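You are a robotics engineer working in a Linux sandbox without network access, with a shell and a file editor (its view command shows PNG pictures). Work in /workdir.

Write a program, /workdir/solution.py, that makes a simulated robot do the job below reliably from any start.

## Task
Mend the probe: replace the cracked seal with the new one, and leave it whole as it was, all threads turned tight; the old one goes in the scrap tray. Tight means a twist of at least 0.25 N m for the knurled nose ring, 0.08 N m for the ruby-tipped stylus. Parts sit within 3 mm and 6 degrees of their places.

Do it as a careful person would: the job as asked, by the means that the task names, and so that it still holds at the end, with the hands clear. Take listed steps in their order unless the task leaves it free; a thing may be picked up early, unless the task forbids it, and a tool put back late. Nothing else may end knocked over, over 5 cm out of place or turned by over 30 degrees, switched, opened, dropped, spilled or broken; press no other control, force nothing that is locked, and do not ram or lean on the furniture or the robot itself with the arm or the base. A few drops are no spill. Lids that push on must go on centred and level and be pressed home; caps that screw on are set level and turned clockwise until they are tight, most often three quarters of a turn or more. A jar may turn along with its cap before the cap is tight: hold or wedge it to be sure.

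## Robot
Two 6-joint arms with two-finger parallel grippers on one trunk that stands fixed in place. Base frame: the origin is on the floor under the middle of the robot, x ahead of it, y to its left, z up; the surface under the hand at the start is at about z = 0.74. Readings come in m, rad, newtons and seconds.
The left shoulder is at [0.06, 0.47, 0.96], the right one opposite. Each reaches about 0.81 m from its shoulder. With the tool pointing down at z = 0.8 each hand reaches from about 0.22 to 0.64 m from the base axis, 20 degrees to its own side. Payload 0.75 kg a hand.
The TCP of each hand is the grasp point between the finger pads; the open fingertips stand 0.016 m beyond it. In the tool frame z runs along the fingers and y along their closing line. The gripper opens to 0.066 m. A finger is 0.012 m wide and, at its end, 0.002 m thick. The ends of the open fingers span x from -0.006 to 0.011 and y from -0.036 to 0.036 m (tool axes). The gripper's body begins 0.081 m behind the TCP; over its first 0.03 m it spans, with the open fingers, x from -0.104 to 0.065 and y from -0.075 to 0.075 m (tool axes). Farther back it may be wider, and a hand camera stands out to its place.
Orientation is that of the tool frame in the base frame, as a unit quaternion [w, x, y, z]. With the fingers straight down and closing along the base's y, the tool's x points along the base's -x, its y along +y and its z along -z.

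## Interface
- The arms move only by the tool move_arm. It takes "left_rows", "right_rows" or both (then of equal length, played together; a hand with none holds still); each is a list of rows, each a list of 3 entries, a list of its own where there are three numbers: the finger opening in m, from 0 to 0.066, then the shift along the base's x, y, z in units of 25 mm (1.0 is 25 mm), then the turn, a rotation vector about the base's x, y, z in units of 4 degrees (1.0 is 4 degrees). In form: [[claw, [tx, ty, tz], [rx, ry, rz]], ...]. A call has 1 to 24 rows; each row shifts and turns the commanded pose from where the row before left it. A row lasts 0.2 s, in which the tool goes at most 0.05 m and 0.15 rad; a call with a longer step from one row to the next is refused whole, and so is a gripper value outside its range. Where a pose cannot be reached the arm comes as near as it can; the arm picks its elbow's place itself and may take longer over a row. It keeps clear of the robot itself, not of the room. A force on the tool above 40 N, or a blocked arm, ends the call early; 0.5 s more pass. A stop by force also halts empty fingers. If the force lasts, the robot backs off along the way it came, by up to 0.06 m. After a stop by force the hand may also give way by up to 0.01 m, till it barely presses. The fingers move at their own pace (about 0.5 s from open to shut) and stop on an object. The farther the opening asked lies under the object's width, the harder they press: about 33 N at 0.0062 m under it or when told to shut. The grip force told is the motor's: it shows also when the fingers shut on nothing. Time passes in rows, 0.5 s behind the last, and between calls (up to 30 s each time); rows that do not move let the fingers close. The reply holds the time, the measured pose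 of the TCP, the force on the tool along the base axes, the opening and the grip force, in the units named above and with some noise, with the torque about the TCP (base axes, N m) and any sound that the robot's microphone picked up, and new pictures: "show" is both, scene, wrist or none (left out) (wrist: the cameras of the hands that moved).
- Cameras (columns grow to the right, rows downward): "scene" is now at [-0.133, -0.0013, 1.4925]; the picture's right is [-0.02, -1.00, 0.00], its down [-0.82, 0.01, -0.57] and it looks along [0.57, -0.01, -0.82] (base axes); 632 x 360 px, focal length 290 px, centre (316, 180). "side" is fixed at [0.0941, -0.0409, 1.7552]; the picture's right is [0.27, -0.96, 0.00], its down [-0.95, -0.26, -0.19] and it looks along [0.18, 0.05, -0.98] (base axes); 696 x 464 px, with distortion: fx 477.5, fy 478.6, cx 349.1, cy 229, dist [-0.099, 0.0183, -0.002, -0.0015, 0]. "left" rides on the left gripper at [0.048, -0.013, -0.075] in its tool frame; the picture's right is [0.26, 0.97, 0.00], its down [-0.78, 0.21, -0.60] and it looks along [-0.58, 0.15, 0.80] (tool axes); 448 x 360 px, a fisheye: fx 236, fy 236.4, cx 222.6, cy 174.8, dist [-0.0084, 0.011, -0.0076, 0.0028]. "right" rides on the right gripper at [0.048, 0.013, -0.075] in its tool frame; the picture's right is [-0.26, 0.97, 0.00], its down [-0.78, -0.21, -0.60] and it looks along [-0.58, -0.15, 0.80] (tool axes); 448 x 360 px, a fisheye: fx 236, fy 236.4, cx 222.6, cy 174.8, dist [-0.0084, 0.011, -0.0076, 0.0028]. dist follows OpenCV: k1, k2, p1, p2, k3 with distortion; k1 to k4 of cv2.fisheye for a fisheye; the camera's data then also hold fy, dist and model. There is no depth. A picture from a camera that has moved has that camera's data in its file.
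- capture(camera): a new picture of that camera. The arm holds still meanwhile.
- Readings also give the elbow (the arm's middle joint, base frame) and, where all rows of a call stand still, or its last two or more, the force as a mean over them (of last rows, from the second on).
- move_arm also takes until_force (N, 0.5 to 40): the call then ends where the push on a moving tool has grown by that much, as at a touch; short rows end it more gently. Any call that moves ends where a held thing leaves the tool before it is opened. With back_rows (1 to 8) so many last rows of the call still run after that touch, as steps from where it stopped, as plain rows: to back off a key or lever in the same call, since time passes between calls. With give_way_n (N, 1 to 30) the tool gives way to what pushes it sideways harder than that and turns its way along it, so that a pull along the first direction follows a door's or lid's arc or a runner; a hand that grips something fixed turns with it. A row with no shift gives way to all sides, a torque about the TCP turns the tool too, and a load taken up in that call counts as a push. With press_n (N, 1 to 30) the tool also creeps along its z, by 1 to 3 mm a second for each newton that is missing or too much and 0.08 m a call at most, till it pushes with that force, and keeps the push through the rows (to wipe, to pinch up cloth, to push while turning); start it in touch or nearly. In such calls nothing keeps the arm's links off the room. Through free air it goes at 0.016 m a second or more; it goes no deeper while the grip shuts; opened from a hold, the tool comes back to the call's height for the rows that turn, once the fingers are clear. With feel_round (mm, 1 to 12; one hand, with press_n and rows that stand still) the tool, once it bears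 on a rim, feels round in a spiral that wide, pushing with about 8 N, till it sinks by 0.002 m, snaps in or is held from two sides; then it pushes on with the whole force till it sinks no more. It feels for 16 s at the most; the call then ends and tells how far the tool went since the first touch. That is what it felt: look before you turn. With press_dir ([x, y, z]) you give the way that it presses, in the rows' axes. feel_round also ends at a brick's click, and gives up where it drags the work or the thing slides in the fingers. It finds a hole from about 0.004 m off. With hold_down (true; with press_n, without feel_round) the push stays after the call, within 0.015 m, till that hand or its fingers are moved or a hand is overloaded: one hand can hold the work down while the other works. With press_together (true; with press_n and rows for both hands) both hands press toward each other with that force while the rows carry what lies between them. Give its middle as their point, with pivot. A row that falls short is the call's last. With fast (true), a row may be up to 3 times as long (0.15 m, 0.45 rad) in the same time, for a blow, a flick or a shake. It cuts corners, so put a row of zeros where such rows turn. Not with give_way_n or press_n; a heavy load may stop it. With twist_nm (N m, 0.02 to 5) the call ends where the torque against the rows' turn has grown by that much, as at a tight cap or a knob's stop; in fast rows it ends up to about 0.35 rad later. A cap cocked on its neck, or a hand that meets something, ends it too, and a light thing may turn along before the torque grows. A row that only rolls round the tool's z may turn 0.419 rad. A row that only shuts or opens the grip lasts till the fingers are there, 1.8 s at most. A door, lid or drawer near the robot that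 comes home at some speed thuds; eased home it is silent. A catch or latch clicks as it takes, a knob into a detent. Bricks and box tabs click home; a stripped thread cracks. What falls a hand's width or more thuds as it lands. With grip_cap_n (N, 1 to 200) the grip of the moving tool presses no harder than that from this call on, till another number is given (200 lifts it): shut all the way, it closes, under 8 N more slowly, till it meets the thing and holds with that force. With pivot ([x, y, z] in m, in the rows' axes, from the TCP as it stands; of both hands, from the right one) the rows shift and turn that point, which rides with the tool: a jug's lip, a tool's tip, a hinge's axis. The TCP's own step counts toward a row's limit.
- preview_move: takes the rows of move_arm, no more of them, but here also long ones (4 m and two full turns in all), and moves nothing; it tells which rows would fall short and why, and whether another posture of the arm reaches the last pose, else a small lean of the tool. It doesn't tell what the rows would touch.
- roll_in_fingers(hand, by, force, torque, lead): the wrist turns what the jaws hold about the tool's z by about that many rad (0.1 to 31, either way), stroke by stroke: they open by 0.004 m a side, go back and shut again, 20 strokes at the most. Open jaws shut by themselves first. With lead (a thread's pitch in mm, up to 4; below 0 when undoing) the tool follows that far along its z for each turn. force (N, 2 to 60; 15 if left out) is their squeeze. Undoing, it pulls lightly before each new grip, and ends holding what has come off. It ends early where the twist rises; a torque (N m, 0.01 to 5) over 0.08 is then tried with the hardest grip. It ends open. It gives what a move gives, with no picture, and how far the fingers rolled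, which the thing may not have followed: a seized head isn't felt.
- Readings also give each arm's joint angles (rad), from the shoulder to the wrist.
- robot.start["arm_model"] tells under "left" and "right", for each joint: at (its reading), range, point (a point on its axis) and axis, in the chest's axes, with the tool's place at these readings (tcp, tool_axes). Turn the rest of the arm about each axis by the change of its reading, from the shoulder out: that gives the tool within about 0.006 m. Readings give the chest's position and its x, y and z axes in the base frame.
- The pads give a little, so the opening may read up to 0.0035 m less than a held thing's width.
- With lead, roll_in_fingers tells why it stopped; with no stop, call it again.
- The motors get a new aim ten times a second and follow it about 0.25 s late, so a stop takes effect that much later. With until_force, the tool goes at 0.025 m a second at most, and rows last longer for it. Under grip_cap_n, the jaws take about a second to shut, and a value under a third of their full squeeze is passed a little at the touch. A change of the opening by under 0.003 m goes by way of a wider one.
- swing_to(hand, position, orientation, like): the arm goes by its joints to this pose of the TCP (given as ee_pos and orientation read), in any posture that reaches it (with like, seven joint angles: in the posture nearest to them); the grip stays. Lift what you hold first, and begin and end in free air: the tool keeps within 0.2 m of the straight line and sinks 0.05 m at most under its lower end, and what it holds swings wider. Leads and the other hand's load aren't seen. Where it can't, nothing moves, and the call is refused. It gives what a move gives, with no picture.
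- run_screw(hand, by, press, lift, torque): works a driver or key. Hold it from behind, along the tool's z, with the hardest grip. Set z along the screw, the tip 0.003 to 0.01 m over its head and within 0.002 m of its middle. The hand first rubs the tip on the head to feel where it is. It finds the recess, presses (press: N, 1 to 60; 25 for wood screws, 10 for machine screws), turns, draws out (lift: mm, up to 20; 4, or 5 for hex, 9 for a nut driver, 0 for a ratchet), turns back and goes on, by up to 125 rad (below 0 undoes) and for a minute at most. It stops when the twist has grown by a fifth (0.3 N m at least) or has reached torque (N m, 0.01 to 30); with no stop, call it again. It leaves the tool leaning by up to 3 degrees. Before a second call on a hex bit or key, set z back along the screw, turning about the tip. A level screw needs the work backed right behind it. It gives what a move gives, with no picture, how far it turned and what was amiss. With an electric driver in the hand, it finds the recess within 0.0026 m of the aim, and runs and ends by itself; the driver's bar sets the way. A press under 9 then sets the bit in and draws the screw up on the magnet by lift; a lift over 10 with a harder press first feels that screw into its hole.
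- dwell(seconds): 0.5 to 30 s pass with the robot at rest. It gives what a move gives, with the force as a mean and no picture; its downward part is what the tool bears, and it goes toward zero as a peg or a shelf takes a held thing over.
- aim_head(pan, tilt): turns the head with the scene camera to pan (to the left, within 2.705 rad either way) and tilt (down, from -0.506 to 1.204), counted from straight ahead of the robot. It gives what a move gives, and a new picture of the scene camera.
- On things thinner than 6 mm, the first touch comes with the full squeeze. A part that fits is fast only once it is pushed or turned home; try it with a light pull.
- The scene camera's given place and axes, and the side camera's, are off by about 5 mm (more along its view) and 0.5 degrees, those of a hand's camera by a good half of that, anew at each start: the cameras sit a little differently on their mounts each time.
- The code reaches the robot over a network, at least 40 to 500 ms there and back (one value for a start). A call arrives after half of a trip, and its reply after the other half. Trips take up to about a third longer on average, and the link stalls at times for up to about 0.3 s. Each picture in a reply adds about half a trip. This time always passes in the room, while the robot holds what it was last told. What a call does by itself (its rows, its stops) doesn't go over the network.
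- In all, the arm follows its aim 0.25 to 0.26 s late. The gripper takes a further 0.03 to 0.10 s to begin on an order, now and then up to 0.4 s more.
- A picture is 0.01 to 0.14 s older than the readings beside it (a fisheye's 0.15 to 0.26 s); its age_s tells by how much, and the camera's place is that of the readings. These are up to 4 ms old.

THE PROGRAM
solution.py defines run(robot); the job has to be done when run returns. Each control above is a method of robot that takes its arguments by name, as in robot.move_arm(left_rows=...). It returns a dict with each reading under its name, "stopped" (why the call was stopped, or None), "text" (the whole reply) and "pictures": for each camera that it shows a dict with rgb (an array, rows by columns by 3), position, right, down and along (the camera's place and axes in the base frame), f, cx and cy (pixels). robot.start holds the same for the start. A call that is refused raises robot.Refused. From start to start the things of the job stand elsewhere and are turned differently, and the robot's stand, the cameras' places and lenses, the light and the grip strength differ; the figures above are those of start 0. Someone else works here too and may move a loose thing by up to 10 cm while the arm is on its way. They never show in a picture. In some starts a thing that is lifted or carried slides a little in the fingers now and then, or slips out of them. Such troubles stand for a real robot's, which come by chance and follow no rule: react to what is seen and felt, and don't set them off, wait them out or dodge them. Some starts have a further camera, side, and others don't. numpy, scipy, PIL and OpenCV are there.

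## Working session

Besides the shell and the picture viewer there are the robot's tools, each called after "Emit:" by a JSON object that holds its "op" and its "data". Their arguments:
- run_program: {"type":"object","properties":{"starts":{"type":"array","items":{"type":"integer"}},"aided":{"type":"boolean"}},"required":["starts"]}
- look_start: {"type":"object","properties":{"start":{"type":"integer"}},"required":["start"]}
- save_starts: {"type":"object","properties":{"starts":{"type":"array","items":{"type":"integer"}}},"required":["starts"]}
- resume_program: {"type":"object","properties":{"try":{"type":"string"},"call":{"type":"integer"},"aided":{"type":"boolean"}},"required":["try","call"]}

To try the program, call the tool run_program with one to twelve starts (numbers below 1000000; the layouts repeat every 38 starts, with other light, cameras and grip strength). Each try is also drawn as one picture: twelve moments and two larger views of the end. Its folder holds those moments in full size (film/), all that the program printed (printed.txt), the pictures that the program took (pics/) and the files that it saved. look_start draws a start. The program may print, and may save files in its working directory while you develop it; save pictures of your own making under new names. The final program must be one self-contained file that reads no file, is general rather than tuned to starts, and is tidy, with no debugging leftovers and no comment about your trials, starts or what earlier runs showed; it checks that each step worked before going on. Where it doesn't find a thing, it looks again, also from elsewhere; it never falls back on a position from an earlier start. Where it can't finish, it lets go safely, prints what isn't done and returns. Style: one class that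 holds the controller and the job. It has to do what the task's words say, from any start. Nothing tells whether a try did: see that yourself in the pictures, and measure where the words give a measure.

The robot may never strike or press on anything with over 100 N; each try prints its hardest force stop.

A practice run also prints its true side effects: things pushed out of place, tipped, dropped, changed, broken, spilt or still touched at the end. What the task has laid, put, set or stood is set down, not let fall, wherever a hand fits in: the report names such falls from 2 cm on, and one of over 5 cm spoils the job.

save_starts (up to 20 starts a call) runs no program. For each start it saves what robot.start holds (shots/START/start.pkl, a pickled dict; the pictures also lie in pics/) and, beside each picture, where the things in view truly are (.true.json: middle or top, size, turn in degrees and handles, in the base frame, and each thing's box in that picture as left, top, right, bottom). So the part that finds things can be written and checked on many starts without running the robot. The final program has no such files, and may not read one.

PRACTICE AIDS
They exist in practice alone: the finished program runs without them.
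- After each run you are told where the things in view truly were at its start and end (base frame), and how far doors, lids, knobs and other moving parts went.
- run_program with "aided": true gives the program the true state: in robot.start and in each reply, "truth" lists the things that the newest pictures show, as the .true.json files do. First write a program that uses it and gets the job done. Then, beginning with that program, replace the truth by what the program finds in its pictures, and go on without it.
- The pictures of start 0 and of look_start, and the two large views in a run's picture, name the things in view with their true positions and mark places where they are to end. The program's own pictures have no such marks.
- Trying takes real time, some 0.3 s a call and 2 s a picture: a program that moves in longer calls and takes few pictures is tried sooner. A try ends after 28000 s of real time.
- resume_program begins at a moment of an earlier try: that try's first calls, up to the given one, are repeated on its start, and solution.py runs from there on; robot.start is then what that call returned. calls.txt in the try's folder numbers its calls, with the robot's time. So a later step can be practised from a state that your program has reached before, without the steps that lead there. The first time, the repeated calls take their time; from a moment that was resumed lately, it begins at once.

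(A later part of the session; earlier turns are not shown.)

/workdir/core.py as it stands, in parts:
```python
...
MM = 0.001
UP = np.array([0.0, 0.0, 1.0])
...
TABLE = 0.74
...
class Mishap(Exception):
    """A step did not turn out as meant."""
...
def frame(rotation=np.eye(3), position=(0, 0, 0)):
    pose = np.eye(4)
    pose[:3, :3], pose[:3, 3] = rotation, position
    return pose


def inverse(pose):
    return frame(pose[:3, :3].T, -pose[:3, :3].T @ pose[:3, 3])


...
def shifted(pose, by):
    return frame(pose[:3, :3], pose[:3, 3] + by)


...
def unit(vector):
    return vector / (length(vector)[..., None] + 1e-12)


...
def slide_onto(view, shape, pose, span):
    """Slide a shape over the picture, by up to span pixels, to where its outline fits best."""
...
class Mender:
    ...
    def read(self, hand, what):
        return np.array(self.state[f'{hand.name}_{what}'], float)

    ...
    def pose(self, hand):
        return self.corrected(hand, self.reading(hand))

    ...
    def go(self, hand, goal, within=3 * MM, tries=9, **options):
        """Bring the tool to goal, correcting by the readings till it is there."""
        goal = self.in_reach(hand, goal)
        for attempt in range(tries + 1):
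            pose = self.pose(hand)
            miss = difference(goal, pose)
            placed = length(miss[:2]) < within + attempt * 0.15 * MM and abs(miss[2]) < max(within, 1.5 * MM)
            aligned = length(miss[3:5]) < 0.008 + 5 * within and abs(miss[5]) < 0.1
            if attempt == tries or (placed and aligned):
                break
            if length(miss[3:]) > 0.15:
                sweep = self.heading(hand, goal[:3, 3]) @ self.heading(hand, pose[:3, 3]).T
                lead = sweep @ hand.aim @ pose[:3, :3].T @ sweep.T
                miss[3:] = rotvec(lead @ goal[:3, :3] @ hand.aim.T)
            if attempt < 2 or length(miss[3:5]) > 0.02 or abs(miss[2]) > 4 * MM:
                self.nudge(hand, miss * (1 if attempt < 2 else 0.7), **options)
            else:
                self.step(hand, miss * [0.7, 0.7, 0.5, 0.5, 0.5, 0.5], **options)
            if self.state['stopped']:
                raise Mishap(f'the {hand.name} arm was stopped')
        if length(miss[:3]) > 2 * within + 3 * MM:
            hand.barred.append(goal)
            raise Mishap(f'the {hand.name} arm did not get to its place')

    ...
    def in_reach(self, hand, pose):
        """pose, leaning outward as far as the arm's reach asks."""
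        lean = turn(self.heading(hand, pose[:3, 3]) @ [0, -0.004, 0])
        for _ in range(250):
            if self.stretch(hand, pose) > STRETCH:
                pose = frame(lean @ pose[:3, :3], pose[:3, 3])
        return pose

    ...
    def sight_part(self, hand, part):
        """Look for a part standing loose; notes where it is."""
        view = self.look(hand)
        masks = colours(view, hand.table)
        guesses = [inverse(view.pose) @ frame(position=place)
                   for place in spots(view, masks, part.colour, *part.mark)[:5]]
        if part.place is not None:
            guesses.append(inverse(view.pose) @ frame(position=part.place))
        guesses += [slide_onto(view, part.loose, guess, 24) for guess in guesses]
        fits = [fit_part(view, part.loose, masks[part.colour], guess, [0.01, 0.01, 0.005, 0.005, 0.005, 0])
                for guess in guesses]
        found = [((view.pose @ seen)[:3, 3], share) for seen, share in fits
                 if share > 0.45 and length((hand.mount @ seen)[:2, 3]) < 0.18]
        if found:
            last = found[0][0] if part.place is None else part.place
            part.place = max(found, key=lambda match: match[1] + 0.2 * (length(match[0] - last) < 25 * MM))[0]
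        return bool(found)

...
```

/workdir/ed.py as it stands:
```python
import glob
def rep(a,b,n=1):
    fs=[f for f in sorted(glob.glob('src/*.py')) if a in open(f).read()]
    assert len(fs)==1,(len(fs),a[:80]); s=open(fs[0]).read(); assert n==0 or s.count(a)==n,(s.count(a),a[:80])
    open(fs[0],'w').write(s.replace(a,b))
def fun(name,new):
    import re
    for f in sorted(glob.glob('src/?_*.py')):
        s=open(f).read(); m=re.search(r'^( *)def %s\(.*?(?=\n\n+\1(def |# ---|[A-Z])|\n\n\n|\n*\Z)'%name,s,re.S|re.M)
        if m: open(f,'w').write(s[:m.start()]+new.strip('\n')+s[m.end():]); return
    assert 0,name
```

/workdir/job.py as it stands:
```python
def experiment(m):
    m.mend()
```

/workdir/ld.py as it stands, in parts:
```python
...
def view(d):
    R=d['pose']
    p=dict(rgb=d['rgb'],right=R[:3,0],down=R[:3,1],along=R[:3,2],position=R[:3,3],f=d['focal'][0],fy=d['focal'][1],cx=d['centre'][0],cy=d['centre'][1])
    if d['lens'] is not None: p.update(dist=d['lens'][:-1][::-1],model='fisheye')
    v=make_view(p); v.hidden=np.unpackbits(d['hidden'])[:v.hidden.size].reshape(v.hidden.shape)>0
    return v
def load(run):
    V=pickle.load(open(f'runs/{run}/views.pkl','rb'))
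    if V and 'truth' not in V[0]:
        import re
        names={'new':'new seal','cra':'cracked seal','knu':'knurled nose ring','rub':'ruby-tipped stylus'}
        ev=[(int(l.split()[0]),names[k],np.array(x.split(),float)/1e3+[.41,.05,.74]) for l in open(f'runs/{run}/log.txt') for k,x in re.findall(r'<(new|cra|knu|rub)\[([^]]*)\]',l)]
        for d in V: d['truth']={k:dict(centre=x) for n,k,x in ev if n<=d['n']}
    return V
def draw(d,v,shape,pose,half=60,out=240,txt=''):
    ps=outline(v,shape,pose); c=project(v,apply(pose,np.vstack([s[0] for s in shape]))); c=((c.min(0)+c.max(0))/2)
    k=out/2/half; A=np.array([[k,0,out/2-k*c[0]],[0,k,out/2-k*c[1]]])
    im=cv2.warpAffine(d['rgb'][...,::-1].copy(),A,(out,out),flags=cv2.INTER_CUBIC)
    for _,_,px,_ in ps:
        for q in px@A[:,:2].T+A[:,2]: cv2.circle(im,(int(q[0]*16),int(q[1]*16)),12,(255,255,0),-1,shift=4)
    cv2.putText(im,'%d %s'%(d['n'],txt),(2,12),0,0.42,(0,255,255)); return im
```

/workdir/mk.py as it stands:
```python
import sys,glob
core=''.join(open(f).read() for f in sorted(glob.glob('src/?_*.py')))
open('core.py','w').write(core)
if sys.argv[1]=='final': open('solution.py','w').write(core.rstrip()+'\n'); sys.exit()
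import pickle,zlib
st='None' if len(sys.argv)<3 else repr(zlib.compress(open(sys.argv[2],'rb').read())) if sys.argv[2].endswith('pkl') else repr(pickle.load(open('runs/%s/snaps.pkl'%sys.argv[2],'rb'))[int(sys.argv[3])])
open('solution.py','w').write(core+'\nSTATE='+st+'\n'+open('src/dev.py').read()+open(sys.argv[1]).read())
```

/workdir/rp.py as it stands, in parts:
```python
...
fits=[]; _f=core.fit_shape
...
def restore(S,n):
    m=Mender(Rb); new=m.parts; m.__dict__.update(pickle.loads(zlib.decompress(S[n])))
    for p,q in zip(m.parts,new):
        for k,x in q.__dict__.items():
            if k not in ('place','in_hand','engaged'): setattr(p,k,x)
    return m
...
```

```bash
cd /workdir; ./l 043_start1161 168 235 175
```

```text
168 PART cracked seal [-128.9 -152.9 7.1] 0.72/53 0.13/15 0.96/57 .. 0.96/57
169 r p[-126.3 -151.9 46.5] [0.1 0.3] q0.76 52.0 F[2 2 3] T0.06 <cra[-130 -158 5] y-100 t0>
170 truth <cra[-159 -246 5] y-103 t0>
170 PART cracked seal [-150.7 -248.4 2.8] 0.98/55 0.20/20 0.00/69 .. 0.98/55
170 MISHAP the cracked seal is not where it was
170 >> recover
171 r p[-125.4 -146.9 167.1] [0.1 -0.1] q0.73 52.0 F[1 -1 -5] T-0.08 
171 >> scrap cracked seal
171 >> find cracked seal
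172 r p[-163.9 -268.5 177.6] [0.7 0.7] q0.06 52.0 F[4 6 0] T-0.16 
173 r p[-164.4 -269.4 177.1] [0.5 0.7] q0.04 66.0 F[3 6 -2] T-0.06 
174 PART cracked seal [-156.3 -246.8 4.] 0.97/32 0.41/22 0.97/32 .. 0.97/32
175 LIES_IN_TRAY False .. 
175 >> pick_up cracked seal right
175 >> find cracked seal
176 r p[-164.4 -269.7 177.2] [0.5 0.7] q0.04 66.0 F[2 6 -2] T-0.03 
177 PART cracked seal [-156.2 -246.9 3.8] 0.97/32 0.41/22 0.97/32 .. 0.97/32
178 r p[-156.6 -245.8 169.] [-0.4 -0.5] q0.23 52.0 F[-3 -7 0] T0.07 
179 PART cracked seal [-156. -247.2 4.] 0.74/34 0.76/34 0.74/34 .. 0.76/34
180 r p[-151.5 -244.9 69.7] [0.2 0.2] q0.27 52.0 F[0 2 3] T0.03 
181 PART cracked seal [-155.8 -244.8 0.3] 0.82/56 0.14/14 0.86/56 .. 0.86/56
182 r p[-154.2 -242. 39.1] [0. -0.] q0.31 52.0 F[1 0 3] T0.04 
183 PART cracked seal [-157.1 -244.8 -0.5] 0.71/69 0.63/19 0.40/10 .. 0.80/10
184 r p[-155.4 -241.7 22.6] [-0.1 0.3] q0.31 51.7 F[-1 -1 13] T0.02 
185 r p[-155.3 -241.5 22.8] [0.2 0.2] q0.32 52.0 F[-1 0 8] T0.17 
186 r p[-155.3 -241.3 22.9] [0.3 0.2] q0.32 52.0 F[-1 0 13] T0.15 
187 r p[-155.4 -241.3 22.9] [0.4 0.3] q0.32 51.7 F[-2 -1 18] T0.18 
188 r p[-155.5 -241.5 22.7] [0.3 0.4] q0.32 51.7 F[-7 -8 20] T0.21 
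189 r p[-155.5 -241.5 22.7] [0.3 0.4] q0.32 51.7 F[-6 -6 23] T0.19 
190 r p[-155.5 -241.5 22.7] [0.3 0.4] q0.32 51.7 F[-9 -10 28] T0.28 
191 r p[-155.4 -241.5 22.7] [0.2 0.4] q0.32 51.7 F[-11 -9 33] T0.3 
192 r p[-155.5 -241.6 22.7] [0.1 0.4] q0.32 51.7 F[1 1 3] T0. the force on the tool passed its limit at 40 N ; RESET 
192 MISHAP the right arm was stopped
192 >> recover
193 r p[-155.1 -240.2 169.4] [-0.1 0.] q0.23 52.0 F[0 0 -4] T-0.07 
193 >> scrap cracked seal
193 >> find cracked seal
194 r p[-171.2 -262.9 171.5] [0.3 0.4] q0.06 52.0 F[6 5 -1] T-0.12 
195 r p[-171.7 -263.2 171.4] [0.3 0.4] q0.06 66.0 F[4 5 -2] T-0.05 
196 PART cracked seal [-156.1 -245.7 3.6] 1.00/33 0.41/22 1.00/33 .. 1.00/33
197 LIES_IN_TRAY False .. 
197 >> pick_up cracked seal right
197 >> find cracked seal
198 r p[-171.9 -263.6 171.2] [0.3 0.4] q0.06 66.0 F[4 4 -2] T-0.08 
199 PART cracked seal [-156.2 -246.3 4.8] 1.00/33 0.36/22 1.00/33 .. 1.00/33
200 r p[-155.7 -246.6 169.2] [0. -0.3] q0.23 52.0 F[-3 -6 -1] T0.13 
201 PART cracked seal [-155.7 -247.7 5.8] 0.85/34 0.85/34 0.85/34 .. 0.85/34
202 r p[-154.6 -246.8 71.5] [-0. -0.] q0.28 52.0 F[0 0 3] T0.06 
203 PART cracked seal [-154.8 -244.1 -1.7] 0.82/57 0.29/14 0.25/16 .. 0.87/54
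204 r p[-153. -243.3 37.] [0.1 0.2] q0.30 52.0 F[0 -1 2] T0.04 
205 PART cracked seal [-157.2 -244.6 -0.9] 0.71/70 0.58/19 0.40/10 .. 0.80/10
206 r p[-154.5 -242.2 22.6] [0.1 0.2] q0.32 51.5 F[-1 -4 14] T0.17 
207 r p[-154.5 -242.1 22.6] [0.2 0.3] q0.32 51.5 F[-3 -8 11] T0.22 
208 r p[-154.4 -241.8 22.8] [0.4 0.1] q0.32 51.5 F[-3 -6 5] T0.27 
209 r p[-154.1 -241.2 22.9] [0.4 0.3] q0.32 51.7 F[-2 -4 0] T0. 
210 r p[-151.7 -234.9 22.5] [0.7 1.6] q0.32 51.7 F[-4 -6 10] T0.06 
211 r p[-151.6 -235. 22.4] [0.6 1.6] q0.31 52.2/1N F[3 4 1] T-0.17 
212 r p[-151.9 -236.7 22.8] [0.6 1.] q0.32 52.2/2N F[2 3 6] T-0.11 
213 r p[-152. -237.1 22.8] [0.4 0.9] q0.31 52.2 F[1 3 3] T-0.22 
214 r p[-151.8 -237.3 22.8] [0.4 0.9] q0.31 52.2 F[2 5 6] T-0.02 
214 MISHAP the right arm did not get to its place
214 >> recover
215 r p[-151.3 -240.6 167.3] [0.1 -0.6] q0.23 52.0 F[-2 0 -5] T-0.07 
215 >> scrap cracked seal
215 >> find cracked seal
216 r p[-171.3 -264.7 171.4] [0.2 0.7] q0.06 52.0 F[4 6 -1] T-0.11 
217 r p[-171.7 -264.8 171.3] [0.1 0.6] q0.05 66.0 F[4 6 -1] T-0.07 
218 PART cracked seal [-156.3 -246.4 4.3] 0.97/33 0.41/22 0.97/33 .. 0.97/33
219 LIES_IN_TRAY False .. 
219 >> pick_up cracked seal right
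219 >> find cracked seal
220 r p[-172. -265.1 171.3] [0.1 0.6] q0.05 66.0 F[2 5 -1] T-0.1 
221 PART cracked seal [-156.2 -246.3 4.1] 0.94/32 0.45/22 0.94/33 .. 0.94/33
222 r p[-153.8 -247.5 168.8] [-0.2 -0.2] q0.74 52.0 F[-5 -5 0] T0.09 
223 PART cracked seal [-156.1 -247.2 6.] 0.91/34 0.88/34 0.91/34 .. 0.91/34
224 r p[-151.3 -245. 71.1] [0.4 0.2] q0.81 52.0 F[2 0 3] T0.03 
225 PART cracked seal [-158.6 -245.8 6.9] 0.77/53 0.25/16 0.66/56 .. 0.93/58
226 r p[-155.9 -244.2 45.4] [0. -0.1] q0.83 52.0 F[1 1 3] T0.04 
227 PART cracked seal [-158.6 -245.7 5.6] 0.67/63 0.20/20 0.84/69 .. 0.84/69
228 r p[-157. -244.9 25.5] [-0.2 -0.1] q0.83 52.0 F[0 2 3] T0.02 
229 PART cracked seal [-158.7 -245.5 5.3] 0.71/79 0.30/23 0.80/80 .. 0.80/80
230 r p[-157. -246.5 24.5] [-0.1 -0.2] q0.84 30.6 F[-1 -2 4] T-0.05 <cra[-158 -247 5] y-104 t0>
231 r p[-159. -249. 165.7] [-0.6 -0.8] q0.74 30.6 F[0 1 -5] T-0.05 <cra[-165 -247 146] y-102 t2>
232 LOAD None [1.1 -0. 19.7] [0. -0.] 0.98/53 0.98/53 .. 0.98/53
233 r p[-18.3 -194. 166.3] [0.6 0.5] q0.53 30.6 F[-7 -7 0] T-0.09 <cra[-21 -192 147] y-101 t2>
234 truth <cra[-21 -191 147] y-101 t2>
234 LOAD None [1.2 -0. 19.7] [-0.1 -0.] 1.00/53 1.00/53 .. 1.00/53
234 TRAY [-20.4 -194.5 4.3] []
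235 r p[-18.5 -193.7 80.3] [-0. 0.2] q0.56 30.6 F[1 0 3] T0.07 <cra[-21 -193 61] y-102 t2>
```

```bash
cd /workdir; cat > cm4.py <<'E'
from rp import *
ims=[]
for a in sys.argv[2:]:
    r,n=sys.argv[1],int(a); V={d['n']:d for d in load(r)}; S=pickle.load(open('runs/'+r+'/snaps.pkl','rb'))
    d=V[n]; m=restore(S,n-1); m.state=pickle.loads(zlib.decompress(S[n]))['state']; h=m.hands[d['hand']]; v=view(d); p=m.old_seal; m.look=lambda h:v
    del fits[:]; m.sight_part(h,p); print(n,[(round(float((v.pose@q[0])[2,3]-TABLE)*1e3,1),round(q[1],2)) for q in fits if q[2]>25])
    d=dict(d,rgb=np.clip(d['rgb']*1.7,0,255).astype(np.uint8))
    ims.append(draw(d,v,p.loose,inverse(v.pose)@frame(position=p.place),55,330))
cv2.imwrite('v/a.png',np.hstack(ims))
E
python3 cm4.py 043_start1161 181 183 225 227
```

```text
181 [(0.4, 0.82), (0.3, 0.86), (0.4, 0.82), (1.5, 0.77)]
183 [(-0.5, 0.71), (-0.8, 0.68), (-0.7, 0.7), (-1.3, 0.62)]
225 [(-6.1, 0.77), (0.5, 0.66), (-2.6, 0.62), (6.9, 0.93)]
227 [(-4.5, 0.67), (5.6, 0.84), (-0.9, 0.7), (5.6, 0.84)]
```

View /workdir/v/a.png

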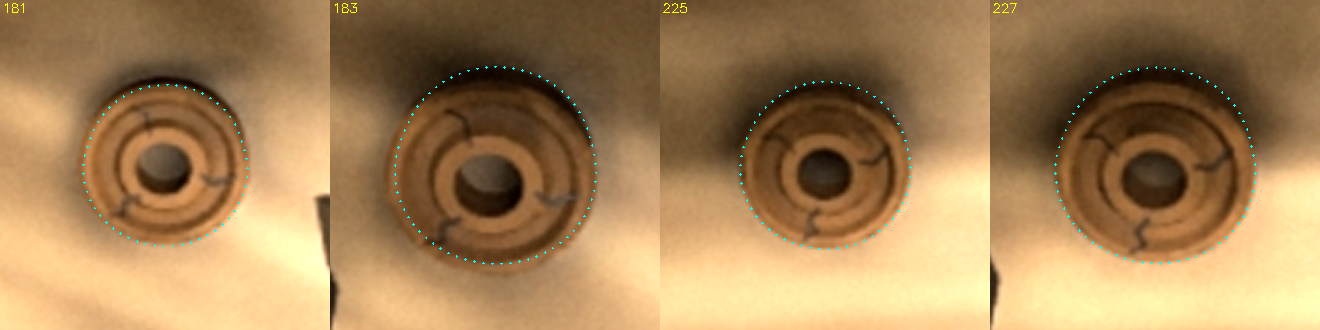

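```bash
cd /workdir; python3 - <<'E'
from ed import *
rep('''        """Bring the tool to goal, correcting by the readings till it is there."""
        goal = self.in_reach(hand, goal)
        for attempt in range(tries + 1):
            pose = self.pose(hand)
''','''        """Bring the tool to goal, correcting by the readings; it stays just above what it meets short of goal."""
        goal = self.in_reach(hand, goal)
        for attempt in range(tries + 1):
            pose = self.pose(hand)
            if self.read(hand, 'wrist_force')[2] > 9 and 0 < pose[2, 3] - goal[2, 3] < 7 * MM:
                goal = shifted(goal, (pose[2, 3] - goal[2, 3] + 2 * MM) * UP)
''')
rep('''            if self.state['stopped']:
                raise Mishap(f'the {hand.name} arm was stopped')
''','''            if self.state['stopped'] or self.read(hand, 'wrist_force')[2] > 25:
                hand.barred.append(goal)
                raise Mishap(f'the {hand.name} arm met something')
''')
rep('''        guesses += [slide_onto(view, part.loose, guess, 24) for guess in guesses]
''','''        guesses += [slide_onto(view, part.loose, shifted(guess, -nearer * unit(guess[:3, 3])), 24)
                    for guess in guesses for nearer in (0, 8 * MM)]
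''')
E
python3 mk.py job.py; python3 cm4.py 043_start1161 181 183 225 227; cat > st5.py <<'E'
import sys,glob,pickle,numpy as np
L=[]
for pre in sys.argv[1:]:
  for d in sorted(glob.glob('runs/%s_*'%pre)):
    for n,c,k,r in pickle.load(open(d+'/rec.pkl','rb')):
        if c!='move_arm': continue
        h='left' if 'left_rows' in k else 'right'
        F=r[h+'_wrist_force']
        if F[2]>9 and (r[h+'_finger_force']<10 or r[h+'_ee_pos'][2]>.74+.15) or F[2]>16: L.append((round(F[2]),d[5:].replace('_start','_')+':%d'%n,round((r[h+'_ee_pos'][2]-.74)*1e3),round(r[h+'_finger_gap']*1e3)))
print(*sorted(L,reverse=True)[:50])
E
python3 st5.py 032 033 034 043; python3 chk.py 043
```

```text
181 [(0.4, 0.82), (0.3, 0.86), (0.4, 0.82), (1.5, 0.77), (1.5, 0.77), (2.0, 0.74)]
183 [(-0.5, 0.71), (-0.8, 0.68), (-0.7, 0.7), (2.5, 0.62), (-1.3, 0.62), (1.7, 0.61)]
225 [(-6.1, 0.77), (0.5, 0.66), (-2.6, 0.62), (7.0, 0.97), (6.9, 0.93), (7.1, 0.97)]
227 [(-4.5, 0.67), (5.6, 0.84), (-0.9, 0.7), (5.7, 0.84), (5.6, 0.84), (5.7, 0.83)]
(33, '043_1161:191', 16, 52) (28, '043_1161:190', 16, 52) (23, '043_1161:189', 16, 52) (20, '043_1161:188', 16, 52) (18, '043_1161:187', 16, 52) (18, '033_151:216', 14, 30) (18, '033_151:204', 15, 52) (17, '034_181:223', 19, 31) (17, '033_151:215', 15, 52) (17, '033_151:201', 15, 52) (16, '033_151:206', 15, 52) (16, '033_151:205', 15, 52) (16, '033_151:203', 15, 52) (15, '033_151:231', 19, 46) (15, '033_151:202', 15, 52) (14, '043_1161:206', 16, 52) (14, '033_151:214', 15, 52) (14, '033_151:200', 15, 52) (13, '043_1161:186', 16, 52) (13, '043_1161:184', 16, 52) (13, '033_151:212', 15, 52) (13, '033_151:211', 15, 52) (13, '033_150:51', 123, 41) (12, '034_163:174', 16, 52) (12, '033_151:209', 15, 52) (11, '043_1161:207', 16, 52) (11, '043_1153:168', 20, 52) (11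, '034_187:71', 16, 32) (11, '034_181:224', 17, 46) (11, '033_151:213', 15, 52) (11, '033_151:210', 15, 52) (11, '033_151:199', 15, 52) (10, '043_1162:67', 17, 32) (10, '043_1161:210', 16, 52) (10, '043_1156:192', 22, 46) (10, '043_1153:177', 20, 52) (10, '043_1153:176', 20, 52) (9, '033_150:91', 16, 32) (9, '033_147:68', 15, 32)
043_start1142 | ring b0.15 n17 30@49 44@44 61@39 | ylus b0.14 n18 16@5 25@5 19@5 | F20 fr2 pick5
043_start1145 | ring b0.14 n19 26@36 50@35 66@31 | ylus b0.08 n17 16@6 20@6 30@6 | F23 fr1 pick4
043_start1153 | ring b0.17 n17 17@99 35@96 52@91 | ylus b0.15 n19 10@48 9@48 14@48 | F23 fr2 pick5
043_start1154 | ring b0.16 n16 32@-105 41@-109 58@-113 | ylus b0.15 n18 21@1 23@1 20@1 | F22 fr1 pick5
043_start1155 | ring b0.11 n19 50@131 34@131 46@131 | ylus b0.10 n17 12@10 19@8 29@8 | F23 fr2 pick4
043_start1156 | ring b0.15 n16 26@63 34@61 52@56 | ylus b0.14 n18 12@0 24@0 26@0 | F28 fr1 pick5
043_start1157 | ring b0.15 n17 26@94 42@88 54@85 | ylus b0.09 n18 20@59 11@59 26@59 | F20 fr3 pick5
043_start1158 | ring b0.12 n17 32@46 45@42 60@38 | ylus b0.15 n18 11@10 19@10 23@10 | F26 fr1 pick7
043_start1159 | ring b0.12 n16 26@56 41@50 65@45 | ylus b0.10 n17 12@4 26@3 28@3 | F23 fr1 pick5
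043_start1160 | ring b0.16 n17 30@50 41@46 60@42 | ylus b0.11 n16 12@14 18@10 29@7 | F26 fr1 pick4
043_start1161 | ring b0.14 n16 24@57 40@52 64@47 | ylus b0.09 n18 22@3 27@3 17@3 | F36 fr1 pick8
043_start1162 | ring b0.14 n17 26@49 45@44 63@40 | ylus b0.14 n19 15@9 22@7 21@7 | F23 fr1 pick4
```

```bash
cd /workdir && ls && cat mk.py && wc -l src/*.py && cat src/a_geom.py
```

```text
an1.pkl
an1.py
an2.py
ba.py
ba0.pkl
ba1.pkl
ba1.py
base.py
chk.py
cm.py
cm2.py
cm3.py
cm4.py
core.py
cs1.py
e1.py
e10.py
e11.py
e12.py
e13.py
e14.py
e2.py
e3.py
e4.py
e5.py
e6.py
e7.py
e8.py
e9.py
ed.py
eh.py
final_035.py
fing.py
fing2.py
fr1.py
id1.py
id2.py
id3.py
id4.py
j2.py
job.py
kin.py
l
ld.py
lg.sh
mk.py
mos.py
pics
plan1.py
pr1.py
pt1.py
pt2.py
rp.py
rp2.py
runs
sc0.py
sc1.py
sc2.py
shots
sl1.py
sl2.py
sl3.py
sl4.py
solution.py
src
src_034
src_035
src_old
st1.py
st2.py
st3.py
st4.py
st5.py
start0
stat1.py
summ.py
tl1.py
tl2.py
tn.py
tq.sh
truth.py
v
vis.py
vw.py
import sys,glob
core=''.join(open(f).read() for f in sorted(glob.glob('src/?_*.py')))
open('core.py','w').write(core)
if sys.argv[1]=='final': open('solution.py','w').write(core.rstrip()+'\n'); sys.exit()
import pickle,zlib
st='None' if len(sys.argv)<3 else repr(zlib.compress(open(sys.argv[2],'rb').read())) if sys.argv[2].endswith('pkl') else repr(pickle.load(open('runs/%s/snaps.pkl'%sys.argv[2],'rb'))[int(sys.argv[3])])
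open('solution.py','w').write(core+'\nSTATE='+st+'\n'+open('src/dev.py').read()+open(sys.argv[1]).read())
  166 src/a_geom.py
  263 src/b_vis.py
  409 src/c_ctl.py
  355 src/d_job.py
   99 src/dev.py
 1292 total
"""Replace the seal of a touch probe with two soft arms, guided by the hand cameras.

The stylus and the nose ring are unscrewed and stood on the table, the cracked seal goes
into the scrap tray, the new one on to the probe, and ring and stylus are screwed tight.
"""
from types import SimpleNamespace

import cv2
import numpy as np
from scipy.spatial.transform import Rotation

MM = 0.001
UP = np.array([0.0, 0.0, 1.0])
DOWN = np.diag([-1.0, 1.0, -1.0])   # the tool pointing straight down
TABLE = 0.74
FLOOR = 4 * MM * UP                 # the scrap tray's floor, over its foot
RISE = 3 * MM                       # the start of a thread, over its part's seat
OPEN = 0.066
TIP = 16 * MM                       # the fingertips, beyond the TCP
DEEP = 3.5 * MM                     # the fingertips, over the table when they take a part
WRIST = 0.2                         # the wrist, behind the TCP
STRETCH = 0.6                       # the most that the wrist is sent from the shoulder
JOINTS = [0, 1, 3, 4, 5, 6]         # those of the joint readings that move
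SLACK = np.array([4.5, 12, 6.5, 1, 2, 5]) * 1e-3   # how far friction lets each joint trail, rad
STIFFNESS = 155                     # of shoulder and elbow, N m per rad
SAG = 0.05                          # rad per metre of reach
STROKE = 2.7                        # the wrist's roll to either side
CARRY, CLEAR = 0.17, 0.21           # the TCP's travelling height without and with the stylus on the probe
LEANS = sorted(np.arange(-7, 12) * 0.06, key=abs)
GRID = np.dstack(np.broadcast_arrays(np.arange(0.1, 0.9, 0.005)[:, None], np.arange(-0.6, 0.6, 0.005), TABLE))


class Mishap(Exception):
    """A step did not turn out as meant."""


# ---------------------------------------------------------------- poses

def turn(vector):
    return Rotation.from_rotvec(vector).as_matrix()


def rotvec(matrix):
    return Rotation.from_matrix(matrix).as_rotvec()


def frame(rotation=np.eye(3), position=(0, 0, 0)):
    pose = np.eye(4)
    pose[:3, :3], pose[:3, 3] = rotation, position
    return pose


def inverse(pose):
    return frame(pose[:3, :3].T, -pose[:3, :3].T @ pose[:3, 3])


def apply(pose, points):
    return np.asarray(points) @ pose[:3, :3].T + pose[:3, 3]


def shifted(pose, by):
    return frame(pose[:3, :3], pose[:3, 3] + by)


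def difference(goal, pose):
    """Shift and turn, along the base's axes, that take pose to goal."""
    return np.r_[goal[:3, 3] - pose[:3, 3], rotvec(goal[:3, :3] @ pose[:3, :3].T)]


def level(point, height=0.0):
    """The point at this height above the table, over or under the given one."""
    return np.array([point[0], point[1], TABLE + height])


def length(vector):
    return np.linalg.norm(vector, axis=-1)


def unit(vector):
    return vector / (length(vector)[..., None] + 1e-12)


# ---------------------------------------------------------------- shapes
# A shape is a list of convex solids, from back to front as seen from above: their
# corners, and the picture channel that is higher inside their outline than outside.

def lathe(*profile, sides=48):
    angle = np.arange(sides) * 2 * np.pi / sides
    return np.vstack([np.c_[r * np.cos(angle), r * np.sin(angle), np.full(sides, z)]
                      for r, z in profile]) * MM


def block(xs, ys, zs):
    return np.array([[x, y, z] for x in xs for y in ys for z in zs]) * MM


def raised(shape, height):
    return [(corners + height * UP, channel) for corners, channel in shape]


def fingers(gap):
    shape = []
    for side in (-1, 1):
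        tip = block((-1.3, 8.5), (0, 1.9), (16,))
        root = block((-12.9, 15.2), (3.2, 16.1), (-16.9,))
        tip, root = ((part + [0, gap / 2, 0]) * [1, side, 1] for part in (tip, root))
        shape += [(np.vstack([tip, root]), 'black'), (root, None)]
    return shape


HOLDER = [(block((-67.15, -40), (-11.67, 11.67), (0, 4.5)), 'red'),
          (block((40, 67.15), (-11.67, 11.67), (0, 4.5)), 'red'),
          (np.vstack([block((-44.6, 44.6), (-40.4, 40.4), (1.2, 33.6)),
                      block((-43.4, 43.4), (-41.6, 41.6), (1.2, 33.6)),
                      block((-43.2, 43.2), (-40.2, 40.2), (0, 35))]), 'red')]
BODY = HOLDER + [(lathe((32.15, 52.5)), 'grey'), (lathe((23, 52.5), (23, 86)), None)]
RING = [(lathe((23.85, 0.5), (23.85, 17.2)), None), (lathe((23.85, 17.2), (16, 23)), 'black')]
LOOSE_RING = [(lathe((23.85, 0.5), (23.85, 17.2), (16, 23)), 'black')]
RUBY = lathe(*[(2.7 * np.cos(a), 48 + 2.7 * np.sin(a)) for a in np.linspace(-1.4, 1.4, 9)], sides=20)
SHAFT = lathe((2, 20), (2, 47), sides=12)
HUB, CONE = lathe((8.9, 0), (8.9, 11.4)), lathe((8.9, 11.4), (2, 20))
STYLUS = [(HUB, None), (CONE, 'light'), (SHAFT, None), (RUBY, 'ruby')]
LOOSE_STYLUS = [(HUB, None), (CONE, 'any'), (SHAFT, 'any'), (RUBY, 'ruby')]
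SEAL = lathe((15, 0), (16, 1), (16, 9), (15, 10))
TRAY = [(np.vstack([lathe((5, 0), (8, 28), sides=16) + at for at in block((-47, 47), (-37, 37), (0,))]), 'red')]


def make_part(name, colour, mark, width, opening, seat, hold, fitted, loose=None, turns=0, tight=0.0):
    """A part of the probe; lengths in mm.

    mark: width and height of its coloured patch. seat: height of its foot on the probe.
    hold: where its axis lies along the tool's x, and how far above its seat the fingertips stay.
    """
    return SimpleNamespace(name=name, colour=colour, mark=np.array(mark) * MM, width=width * MM, opening=opening * MM,
                           seat=seat * MM, hold=np.array(hold) * MM, fitted=fitted, loose=loose or fitted,
                           thread=2 * np.pi * turns, engaged=2 * np.pi * turns, tight=tight, place=None, in_hand=None)


def between(a, b, count):
    return np.linspace(a, b, count).reshape(-1, 3)


def rim(x, y, z):
    corners = block((-x, x), (-y, y), (z,))
    return between(corners, corners[[1, 3, 0, 2]], 12)


def clearance(tool, opening, points):
    """The least distance from the gripper at pose tool to any of the points."""
    half = opening / 2 / MM
    boxes = np.array([[(-6, -half - 8, 2), (11, half + 8, 16)], [(-13, -half - 16, -17), (16, half + 16, 2)],
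                      [(-20, -half - 28, -81), (20, half + 28, -17)], [(-35, -75, -220), (35, 75, -81)],
                      [(-104, -45, -220), (-35, 45, -81)], [(35, -35, -130), (65, 35, -65)]]) * MM
    local = apply(inverse(tool), points)[:, None]
    outside = np.maximum(boxes[:, 0] - local, local - boxes[:, 1])
    return (length(np.maximum(outside, 0)) + np.minimum(outside.max(-1), 0)).min()


def platform_gap(tool):
    """How far the gripper stays from the robot's own platform as it comes to pose tool along its axis."""
    corners = np.vstack([block((0,), (-35, 35), (16,)), block((-28, 28), (-61, 61), (-57, -81)),
                         block((-15, 15), (-75, 75), (-81,)), block((60,), (-10, 10), (-81,))])
    swept = apply(tool, between(corners, corners - 0.12 * UP, 13))
    return np.maximum(swept[:, 0] - 0.175, swept[:, 2] - 0.846).min()
```

```bash
cd /workdir && cat src/b_vis.py
```

```text
# ---------------------------------------------------------------- pictures

def make_view(picture):
    rgb = cv2.GaussianBlur(np.asarray(picture['rgb'], np.float32), (0, 0), 0.7)
    even = rgb * (170 / (cv2.blur(rgb.mean(2), (81, 81)) + 50))[..., None]
    red, green, blue = cv2.split(even)
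    axes = np.array([picture['right'], picture['down'], picture['along']]).T
    return SimpleNamespace(
        rgb=rgb, pose=frame(turn(rotvec(axes)), picture['position']),
        focal=np.array([picture['f'], picture.get('fy', picture['f'])]),
        centre=np.array([picture['cx'], picture['cy']]),
        lens=np.r_[np.asarray(picture['dist'])[::-1], 1] if picture.get('model') == 'fisheye' else None,
        hidden=np.zeros(red.shape, bool),
        channels=dict(red=red - green, ruby=red - 1.5 * green, grey=green - red, green=green - red,
                      light=(red + green + blue) / 3, black=-red, any=even))


def project(view, points):
    """Pixels of points given in the camera's frame."""
    points = np.atleast_2d(points)
    off = length(points[:, :2]) + 1e-12
    angle = np.arctan2(off, points[:, 2])
    if view.lens is None:
        radius = np.tan(np.minimum(angle, 1.5))
    else:
        radius = angle * np.polyval(view.lens, angle ** 2)
    return points[:, :2] * (radius / off)[:, None] * view.focal + view.centre


def rays(view, pixels):
    """Directions of pixels in the camera's frame."""
    flat = (np.atleast_2d(pixels) - view.centre) / view.focal
    radius = length(flat) + 1e-12
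    angle = np.arctan(radius)
    for _ in range(0 if view.lens is None else 6):
        angle = radius / np.polyval(view.lens, angle ** 2)
    return np.c_[flat * (np.sin(angle) / radius)[:, None], np.cos(angle)]


def pixel_values(image, pixels):
    rows = np.clip(np.rint(pixels[..., 1]), 0, image.shape[0] - 1).astype(int)
    columns = np.clip(np.rint(pixels[..., 0]), 0, image.shape[1] - 1).astype(int)
    return image[rows, columns]


def in_picture(view, pixels):
    return ((pixels > 3) & (pixels < np.array(view.hidden.shape[::-1]) - 4)).all(-1)


def hide(view, corners):
    """Mark what a convex solid (camera frame) covers in the picture."""
    cover = np.zeros(view.hidden.shape, np.uint8)
    cv2.fillConvexPoly(cover, cv2.convexHull(np.rint(project(view, corners)).astype(np.int32)), 1)
    view.hidden |= cv2.dilate(cover, np.ones((7, 7))) > 0


def outline(view, shape, pose, spacing=3.0):
    """Visible outline of a shape at pose (camera frame): channel, points, pixels, normals."""
    hulls = []
    for corners, _ in shape:
        seen = apply(pose, corners)
        flat = seen[:, :2] / np.maximum(seen[:, 2:], 1e-3)
        order = cv2.convexHull(flat.astype(np.float32), returnPoints=False)[:, 0]
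        sides = np.roll(flat[order], -1, 0) - flat[order]
        outward = unit(np.c_[sides[:, 1], -sides[:, 0]])
        hulls.append((corners[order], outward, (flat[order] * outward).sum(1)))
    pieces = []
    for index, (_, channel) in enumerate(shape):
        if channel is None:
            continue
        loop = np.vstack([hulls[index][0], hulls[index][0][:1]])
        way = np.r_[0, np.cumsum(length(np.diff(project(view, apply(pose, loop)), axis=0)) + 1e-9)]
        count = int(np.clip(way[-1] / spacing, 10, 200))
        at = (np.arange(count) + 0.5) / count * way[-1]
        side = np.searchsorted(way, at) - 1
        along = np.diff(loop, axis=0)[side]
        points = loop[side] + along * ((at - way[side]) / np.diff(way)[side])[:, None]
        seen = apply(pose, points)
        pixels = project(view, seen)
        keep = (seen[:, 2] > 0.01) & in_picture(view, pixels) & ~pixel_values(view.hidden, pixels)
        flat = seen[:, :2] / np.maximum(seen[:, 2:], 1e-3)
        for other, (_, outward, offset) in enumerate(hulls):
            if other > index or (other < index and shape[other][1] == channel):
                keep &= (flat @ outward.T - offset).max(1) > 2 / view.focal[0]
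        tangent = project(view, apply(pose, points + unit(along) * 1e-4)) - pixels
        if keep.any():
            normals = unit(np.c_[tangent[:, 1], -tangent[:, 0]])
            pieces.append((channel, points[keep], pixels[keep], normals[keep]))
    return pieces


def contrast(inner, outer):
    """How far a channel falls from inner to outer; for colours, how far they differ."""
    return inner - outer if inner.ndim == 2 else 0.6 * length(inner - outer)


def find_edges(image, pixels, normals, reach):
    """Where, along each normal, the image falls most steeply, and by how much."""
    steps = np.arange(-reach - 1.5, reach + 1.6, 0.5)
    spots = pixels[:, None] + normals[:, None] * steps[None, :, None]
    values = cv2.remap(image, spots.astype(np.float32), None, cv2.INTER_LINEAR, borderMode=cv2.BORDER_REPLICATE)
    fall = contrast(values[:, :-4], values[:, 4:])
    before, here, after, steps = fall[:, :-2], fall[:, 1:-1], fall[:, 2:], steps[3:-3]
    peaks = here * ((here >= before) & (here >= after))
    best = np.arange(len(pixels)), np.argmax(peaks * np.exp(-0.5 * (steps / reach) ** 2), 1)
    bend = np.minimum(before[best] - 2 * here[best] + after[best], -1e-6)
    offset = steps[best[1]] + np.clip(0.25 * (before[best] - after[best]) / bend, -0.5, 0.5)
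    return pixels + normals * offset[:, None], peaks[best]


def slide_onto(view, shape, pose, span):
    """Slide a shape over the picture, by up to span pixels, to where its outline fits best."""
    pieces = outline(view, shape, pose, 5.0)
    if not pieces:
        return pose
    steps = np.arange(-span, span + 1, 2.0)
    shifts = np.stack(np.meshgrid(steps, steps), -1).reshape(-1, 1, 2)
    score = 0
    for channel, _, pixels, normals in pieces:
        inner, outer = (pixel_values(view.channels[channel], pixels + shifts + side * normals) for side in (-3, 3))
        score = score + np.clip(contrast(inner, outer), -10, 35).sum(1)
    middle = np.vstack([piece[2] for piece in pieces]).mean(0)
    old, new = rays(view, [middle, middle + shifts[np.argmax(score), 0]])
    distance = length(apply(pose, np.vstack([piece[1] for piece in pieces]).mean(0)))
    return shifted(pose, (new - old) * distance)


def fit_shape(view, shape, pose, freedom, reaches=(9, 6, 4, 3, 2, 2)):
    """Fit a shape's outline to the picture.

    freedom is how far the pose may be off: shifts along and turns about the shape's own axes.
    Gives the pose, the share of the visible outline that fits, and that outline's point count.
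    """
    def moved(change):
        return pose @ frame(turn(change[3:] * freedom[3:]), change[:3] * freedom[:3])

    freedom, change = np.asarray(freedom, float), np.zeros(6)
    for reach in reaches:
        pieces = outline(view, shape, moved(change))
        if not pieces:
            return pose, 0.0, 0
        found = [find_edges(view.channels[channel], pixels, normals, reach) for channel, _, pixels, normals in pieces]
        points, normals = (np.vstack([piece[k] for piece in pieces]) for k in (1, 3))
        edges, strength = (np.concatenate([pair[k] for pair in found]) for k in (0, 1))

        def misses(change):
            return ((project(view, apply(moved(change), points)) - edges) * normals).sum(1)

        scale = max(0.4, reach / 5)
        for _ in range(3):
            miss = misses(change)
            slope = np.array([misses(change + step) - miss for step in np.eye(6) * 1e-3]).T * 1e3
            weight = (strength > 7) * np.minimum(strength / 25, 1) ** 2 / (scale ** 2 + miss ** 2) / 4
            change = change - np.linalg.solve(slope.T @ (slope * weight[:, None]) + np.eye(6),
                                              slope.T @ (weight * miss) + change)
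    return moved(change), float(np.mean((abs(misses(change)) < 0.9) & (strength > 7))), len(points)


def fit_part(view, shape, mask, pose, freedom):
    """As fit_shape, for a thing of the mask's colour; gives the pose and the share, 0 where the colour is wrong."""
    pose, share, count = fit_shape(view, shape, pose, freedom, (7, 5, 3, 2, 2))
    middle = project(view, apply(pose, shape[-1][0].mean(0)))
    inside = [middle + (piece[2] - middle) * size for piece in outline(view, shape[-1:], pose) for size in (0.7, 0.87)]
    return pose, share * (count > 12 and pixel_values(mask, np.vstack([middle] + inside)).mean() > 0.22)


def on_table(view, pixels, height=0.0):
    """Where the rays through pixels reach a height above the table."""
    ways = rays(view, pixels) @ view.pose[:3, :3].T
    return view.pose[:3, 3] + ways * (TABLE + height - view.pose[2, 3]) / np.minimum(ways[:, 2:], -1e-3)


def values_at(view, image, points):
    """An image's values at points of the base frame, and which of these the picture holds."""
    pixels = project(view, apply(inverse(view.pose), points))
    return pixel_values(image, pixels), in_picture(view, pixels) & ~pixel_values(view.hidden, pixels)


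def table_colour(view, points):
    samples, shown = values_at(view, view.rgb, points.reshape(-1, 3))
    return np.median(samples[shown] if shown.any() else samples, 0)


def colours(view, table):
    """Masks of the job's colours, judged against the table's colour in that camera."""
    tint = np.log((view.rgb + 4) / (table + 4))
    warm, light, cool = tint[..., 0] - tint[..., 1], tint[..., 1], tint[..., 2] - tint[..., 1]
    masks = dict(table=(abs(warm) < 0.07) & (abs(cool) < 0.1) & (light > -1),
                 paper=(abs(warm + 0.16) < 0.08) & (cool > 0.1) & (light > -0.3),
                 steel=(warm < -0.04) & (cool > 0.07) & (light > -1),
                 black=(abs(warm + 0.15) < 0.2) & (cool > 0.03) & (light < -0.6),
                 brown=(abs(warm - 0.22) < 0.15) & (cool < -0.09) & (light < -0.3),
                 red=warm > 0.17, ruby=(warm > 0.4) & (cool > 0.1), green=warm < -0.45)
    return {name: mask & ~view.hidden for name, mask in masks.items()}


def spots(view, masks, colour, width, height):
    """Where on the table patches of a colour lie that may be a thing of this width, largest first."""
    count, labels, stats, middles = cv2.connectedComponentsWithStats(masks[colour].astype(np.uint8))
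    ground = masks['table'] if colour in ('ruby', 'black') else masks['table'] | masks['red']
    found = []
    for index in sorted(range(1, count), key=lambda index: -stats[index, 4])[:30]:
        place = on_table(view, middles[index], height)[0]
        size = width * view.focal[0] / length(place - view.pose[:3, 3])
        if max(3, 0.1 * size ** 2) < stats[index, 4] < 2.5 * size ** 2 + 10:
            patch = (labels == index).astype(np.uint8)
            around = cv2.dilate(patch, np.ones((13, 13))) > cv2.dilate(patch, np.ones((5, 5)))
            if ground[around].mean() > 0.2 and place[0] < 0.8 and abs(place[1]) < 0.6:
                found.append(place - height * UP)
    return found


def match_red(view, masks, shape, pose):
    """Slide a shape over the table to where its red faces meet red, with table round them; gives pose and overlap."""
    faces = np.zeros(view.hidden.shape, np.uint8)
    for corners, channel in shape:
        pixels = project(view, apply(inverse(view.pose) @ pose, corners))
        cv2.fillConvexPoly(faces, cv2.convexHull(np.int32(pixels * 16)), int(channel == 'red'), shift=4)
    middle = project(view, apply(inverse(view.pose), pose[:3, 3]))[0]

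    def cut(mask, half):
        return np.float32(cv2.getRectSubPix(np.uint8(mask), (2 * half + 1,) * 2, np.rint(middle).tolist()))

    faces, red, table = cut(faces, 45), cut(masks['red'], 75), cut(masks['table'], 75)
    margin = cv2.dilate(faces, np.ones((13, 13))) - faces
    met, stray, ground = (cv2.matchTemplate(image, pattern, cv2.TM_CCORR)
                          for image, pattern in ((red, faces), (red, margin), (table, margin)))
    _, overlap, _, corner = cv2.minMaxLoc(met / (faces.sum() + stray + 1) * (ground > 0.2 * margin.sum()))
    return frame(pose[:3, :3], on_table(view, middle + corner - 30)[0]), overlap


def find_red(view, masks, shape):
    """The pose at which a red thing of this shape stands on the table, or None."""
    _, _, stats, middles = cv2.connectedComponentsWithStats(masks['red'].astype(np.uint8))
    guesses = [match_red(view, masks, shape, frame(turn(yaw * UP), level(place)))[0]
               for place in on_table(view, middles[1:][stats[1:, 4] > 100], 25 * MM)
               for yaw in np.radians(np.arange(0, 180, 5))]
    pose, overlap = max((match_red(view, masks, shape, guess) for guess in guesses),
                        key=lambda match: match[1], default=(None, 0))
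    if overlap < 0.72:
        return None
    return view.pose @ fit_shape(view, shape, inverse(view.pose) @ pose, [0.01, 0.01, 0, 0, 0, 0.2], (2, 2, 2))[0]


def find_leaflet(view, masks):
    """Where on GRID the scene picture shows bare table, and the two ends of the leaflet's foot."""
    table, shown = values_at(view, masks['table'], GRID.reshape(-1, 3))
    bare = cv2.morphologyEx((table & shown).reshape(GRID.shape[:2]).astype(np.uint8), cv2.MORPH_OPEN, np.ones((5, 5)))
    top = cv2.fillConvexPoly(np.zeros_like(bare), cv2.convexHull(largest_patch(bare)), 1)
    paper = values_at(view, masks['paper'], GRID.reshape(-1, 3))[0].reshape(top.shape) & cv2.erode(top, np.ones((5, 5)))
    patch = largest_patch(cv2.morphologyEx(paper, cv2.MORPH_OPEN, np.ones((2, 2))))
    columns, rows = cv2.convexHull(patch)[:, 0].T
    corners = GRID[rows, columns]
    chords = [(a, b) for a in corners for b in corners if np.cross(unit(b - a), corners - a)[:, 2].max() < 12 * MM]
    foot = min(chords, key=lambda ends: np.cross(ends[1] - ends[0], unit(ends[0] - view.pose[:3, 3]))[2])
    return bare & top, foot


def largest_patch(mask):
    contours = cv2.findContours(mask, cv2.RETR_EXTERNAL, cv2.CHAIN_APPROX_SIMPLE)[0]
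    return max(contours, key=cv2.contourArea, default=np.zeros((1, 1, 2), np.int32))
```

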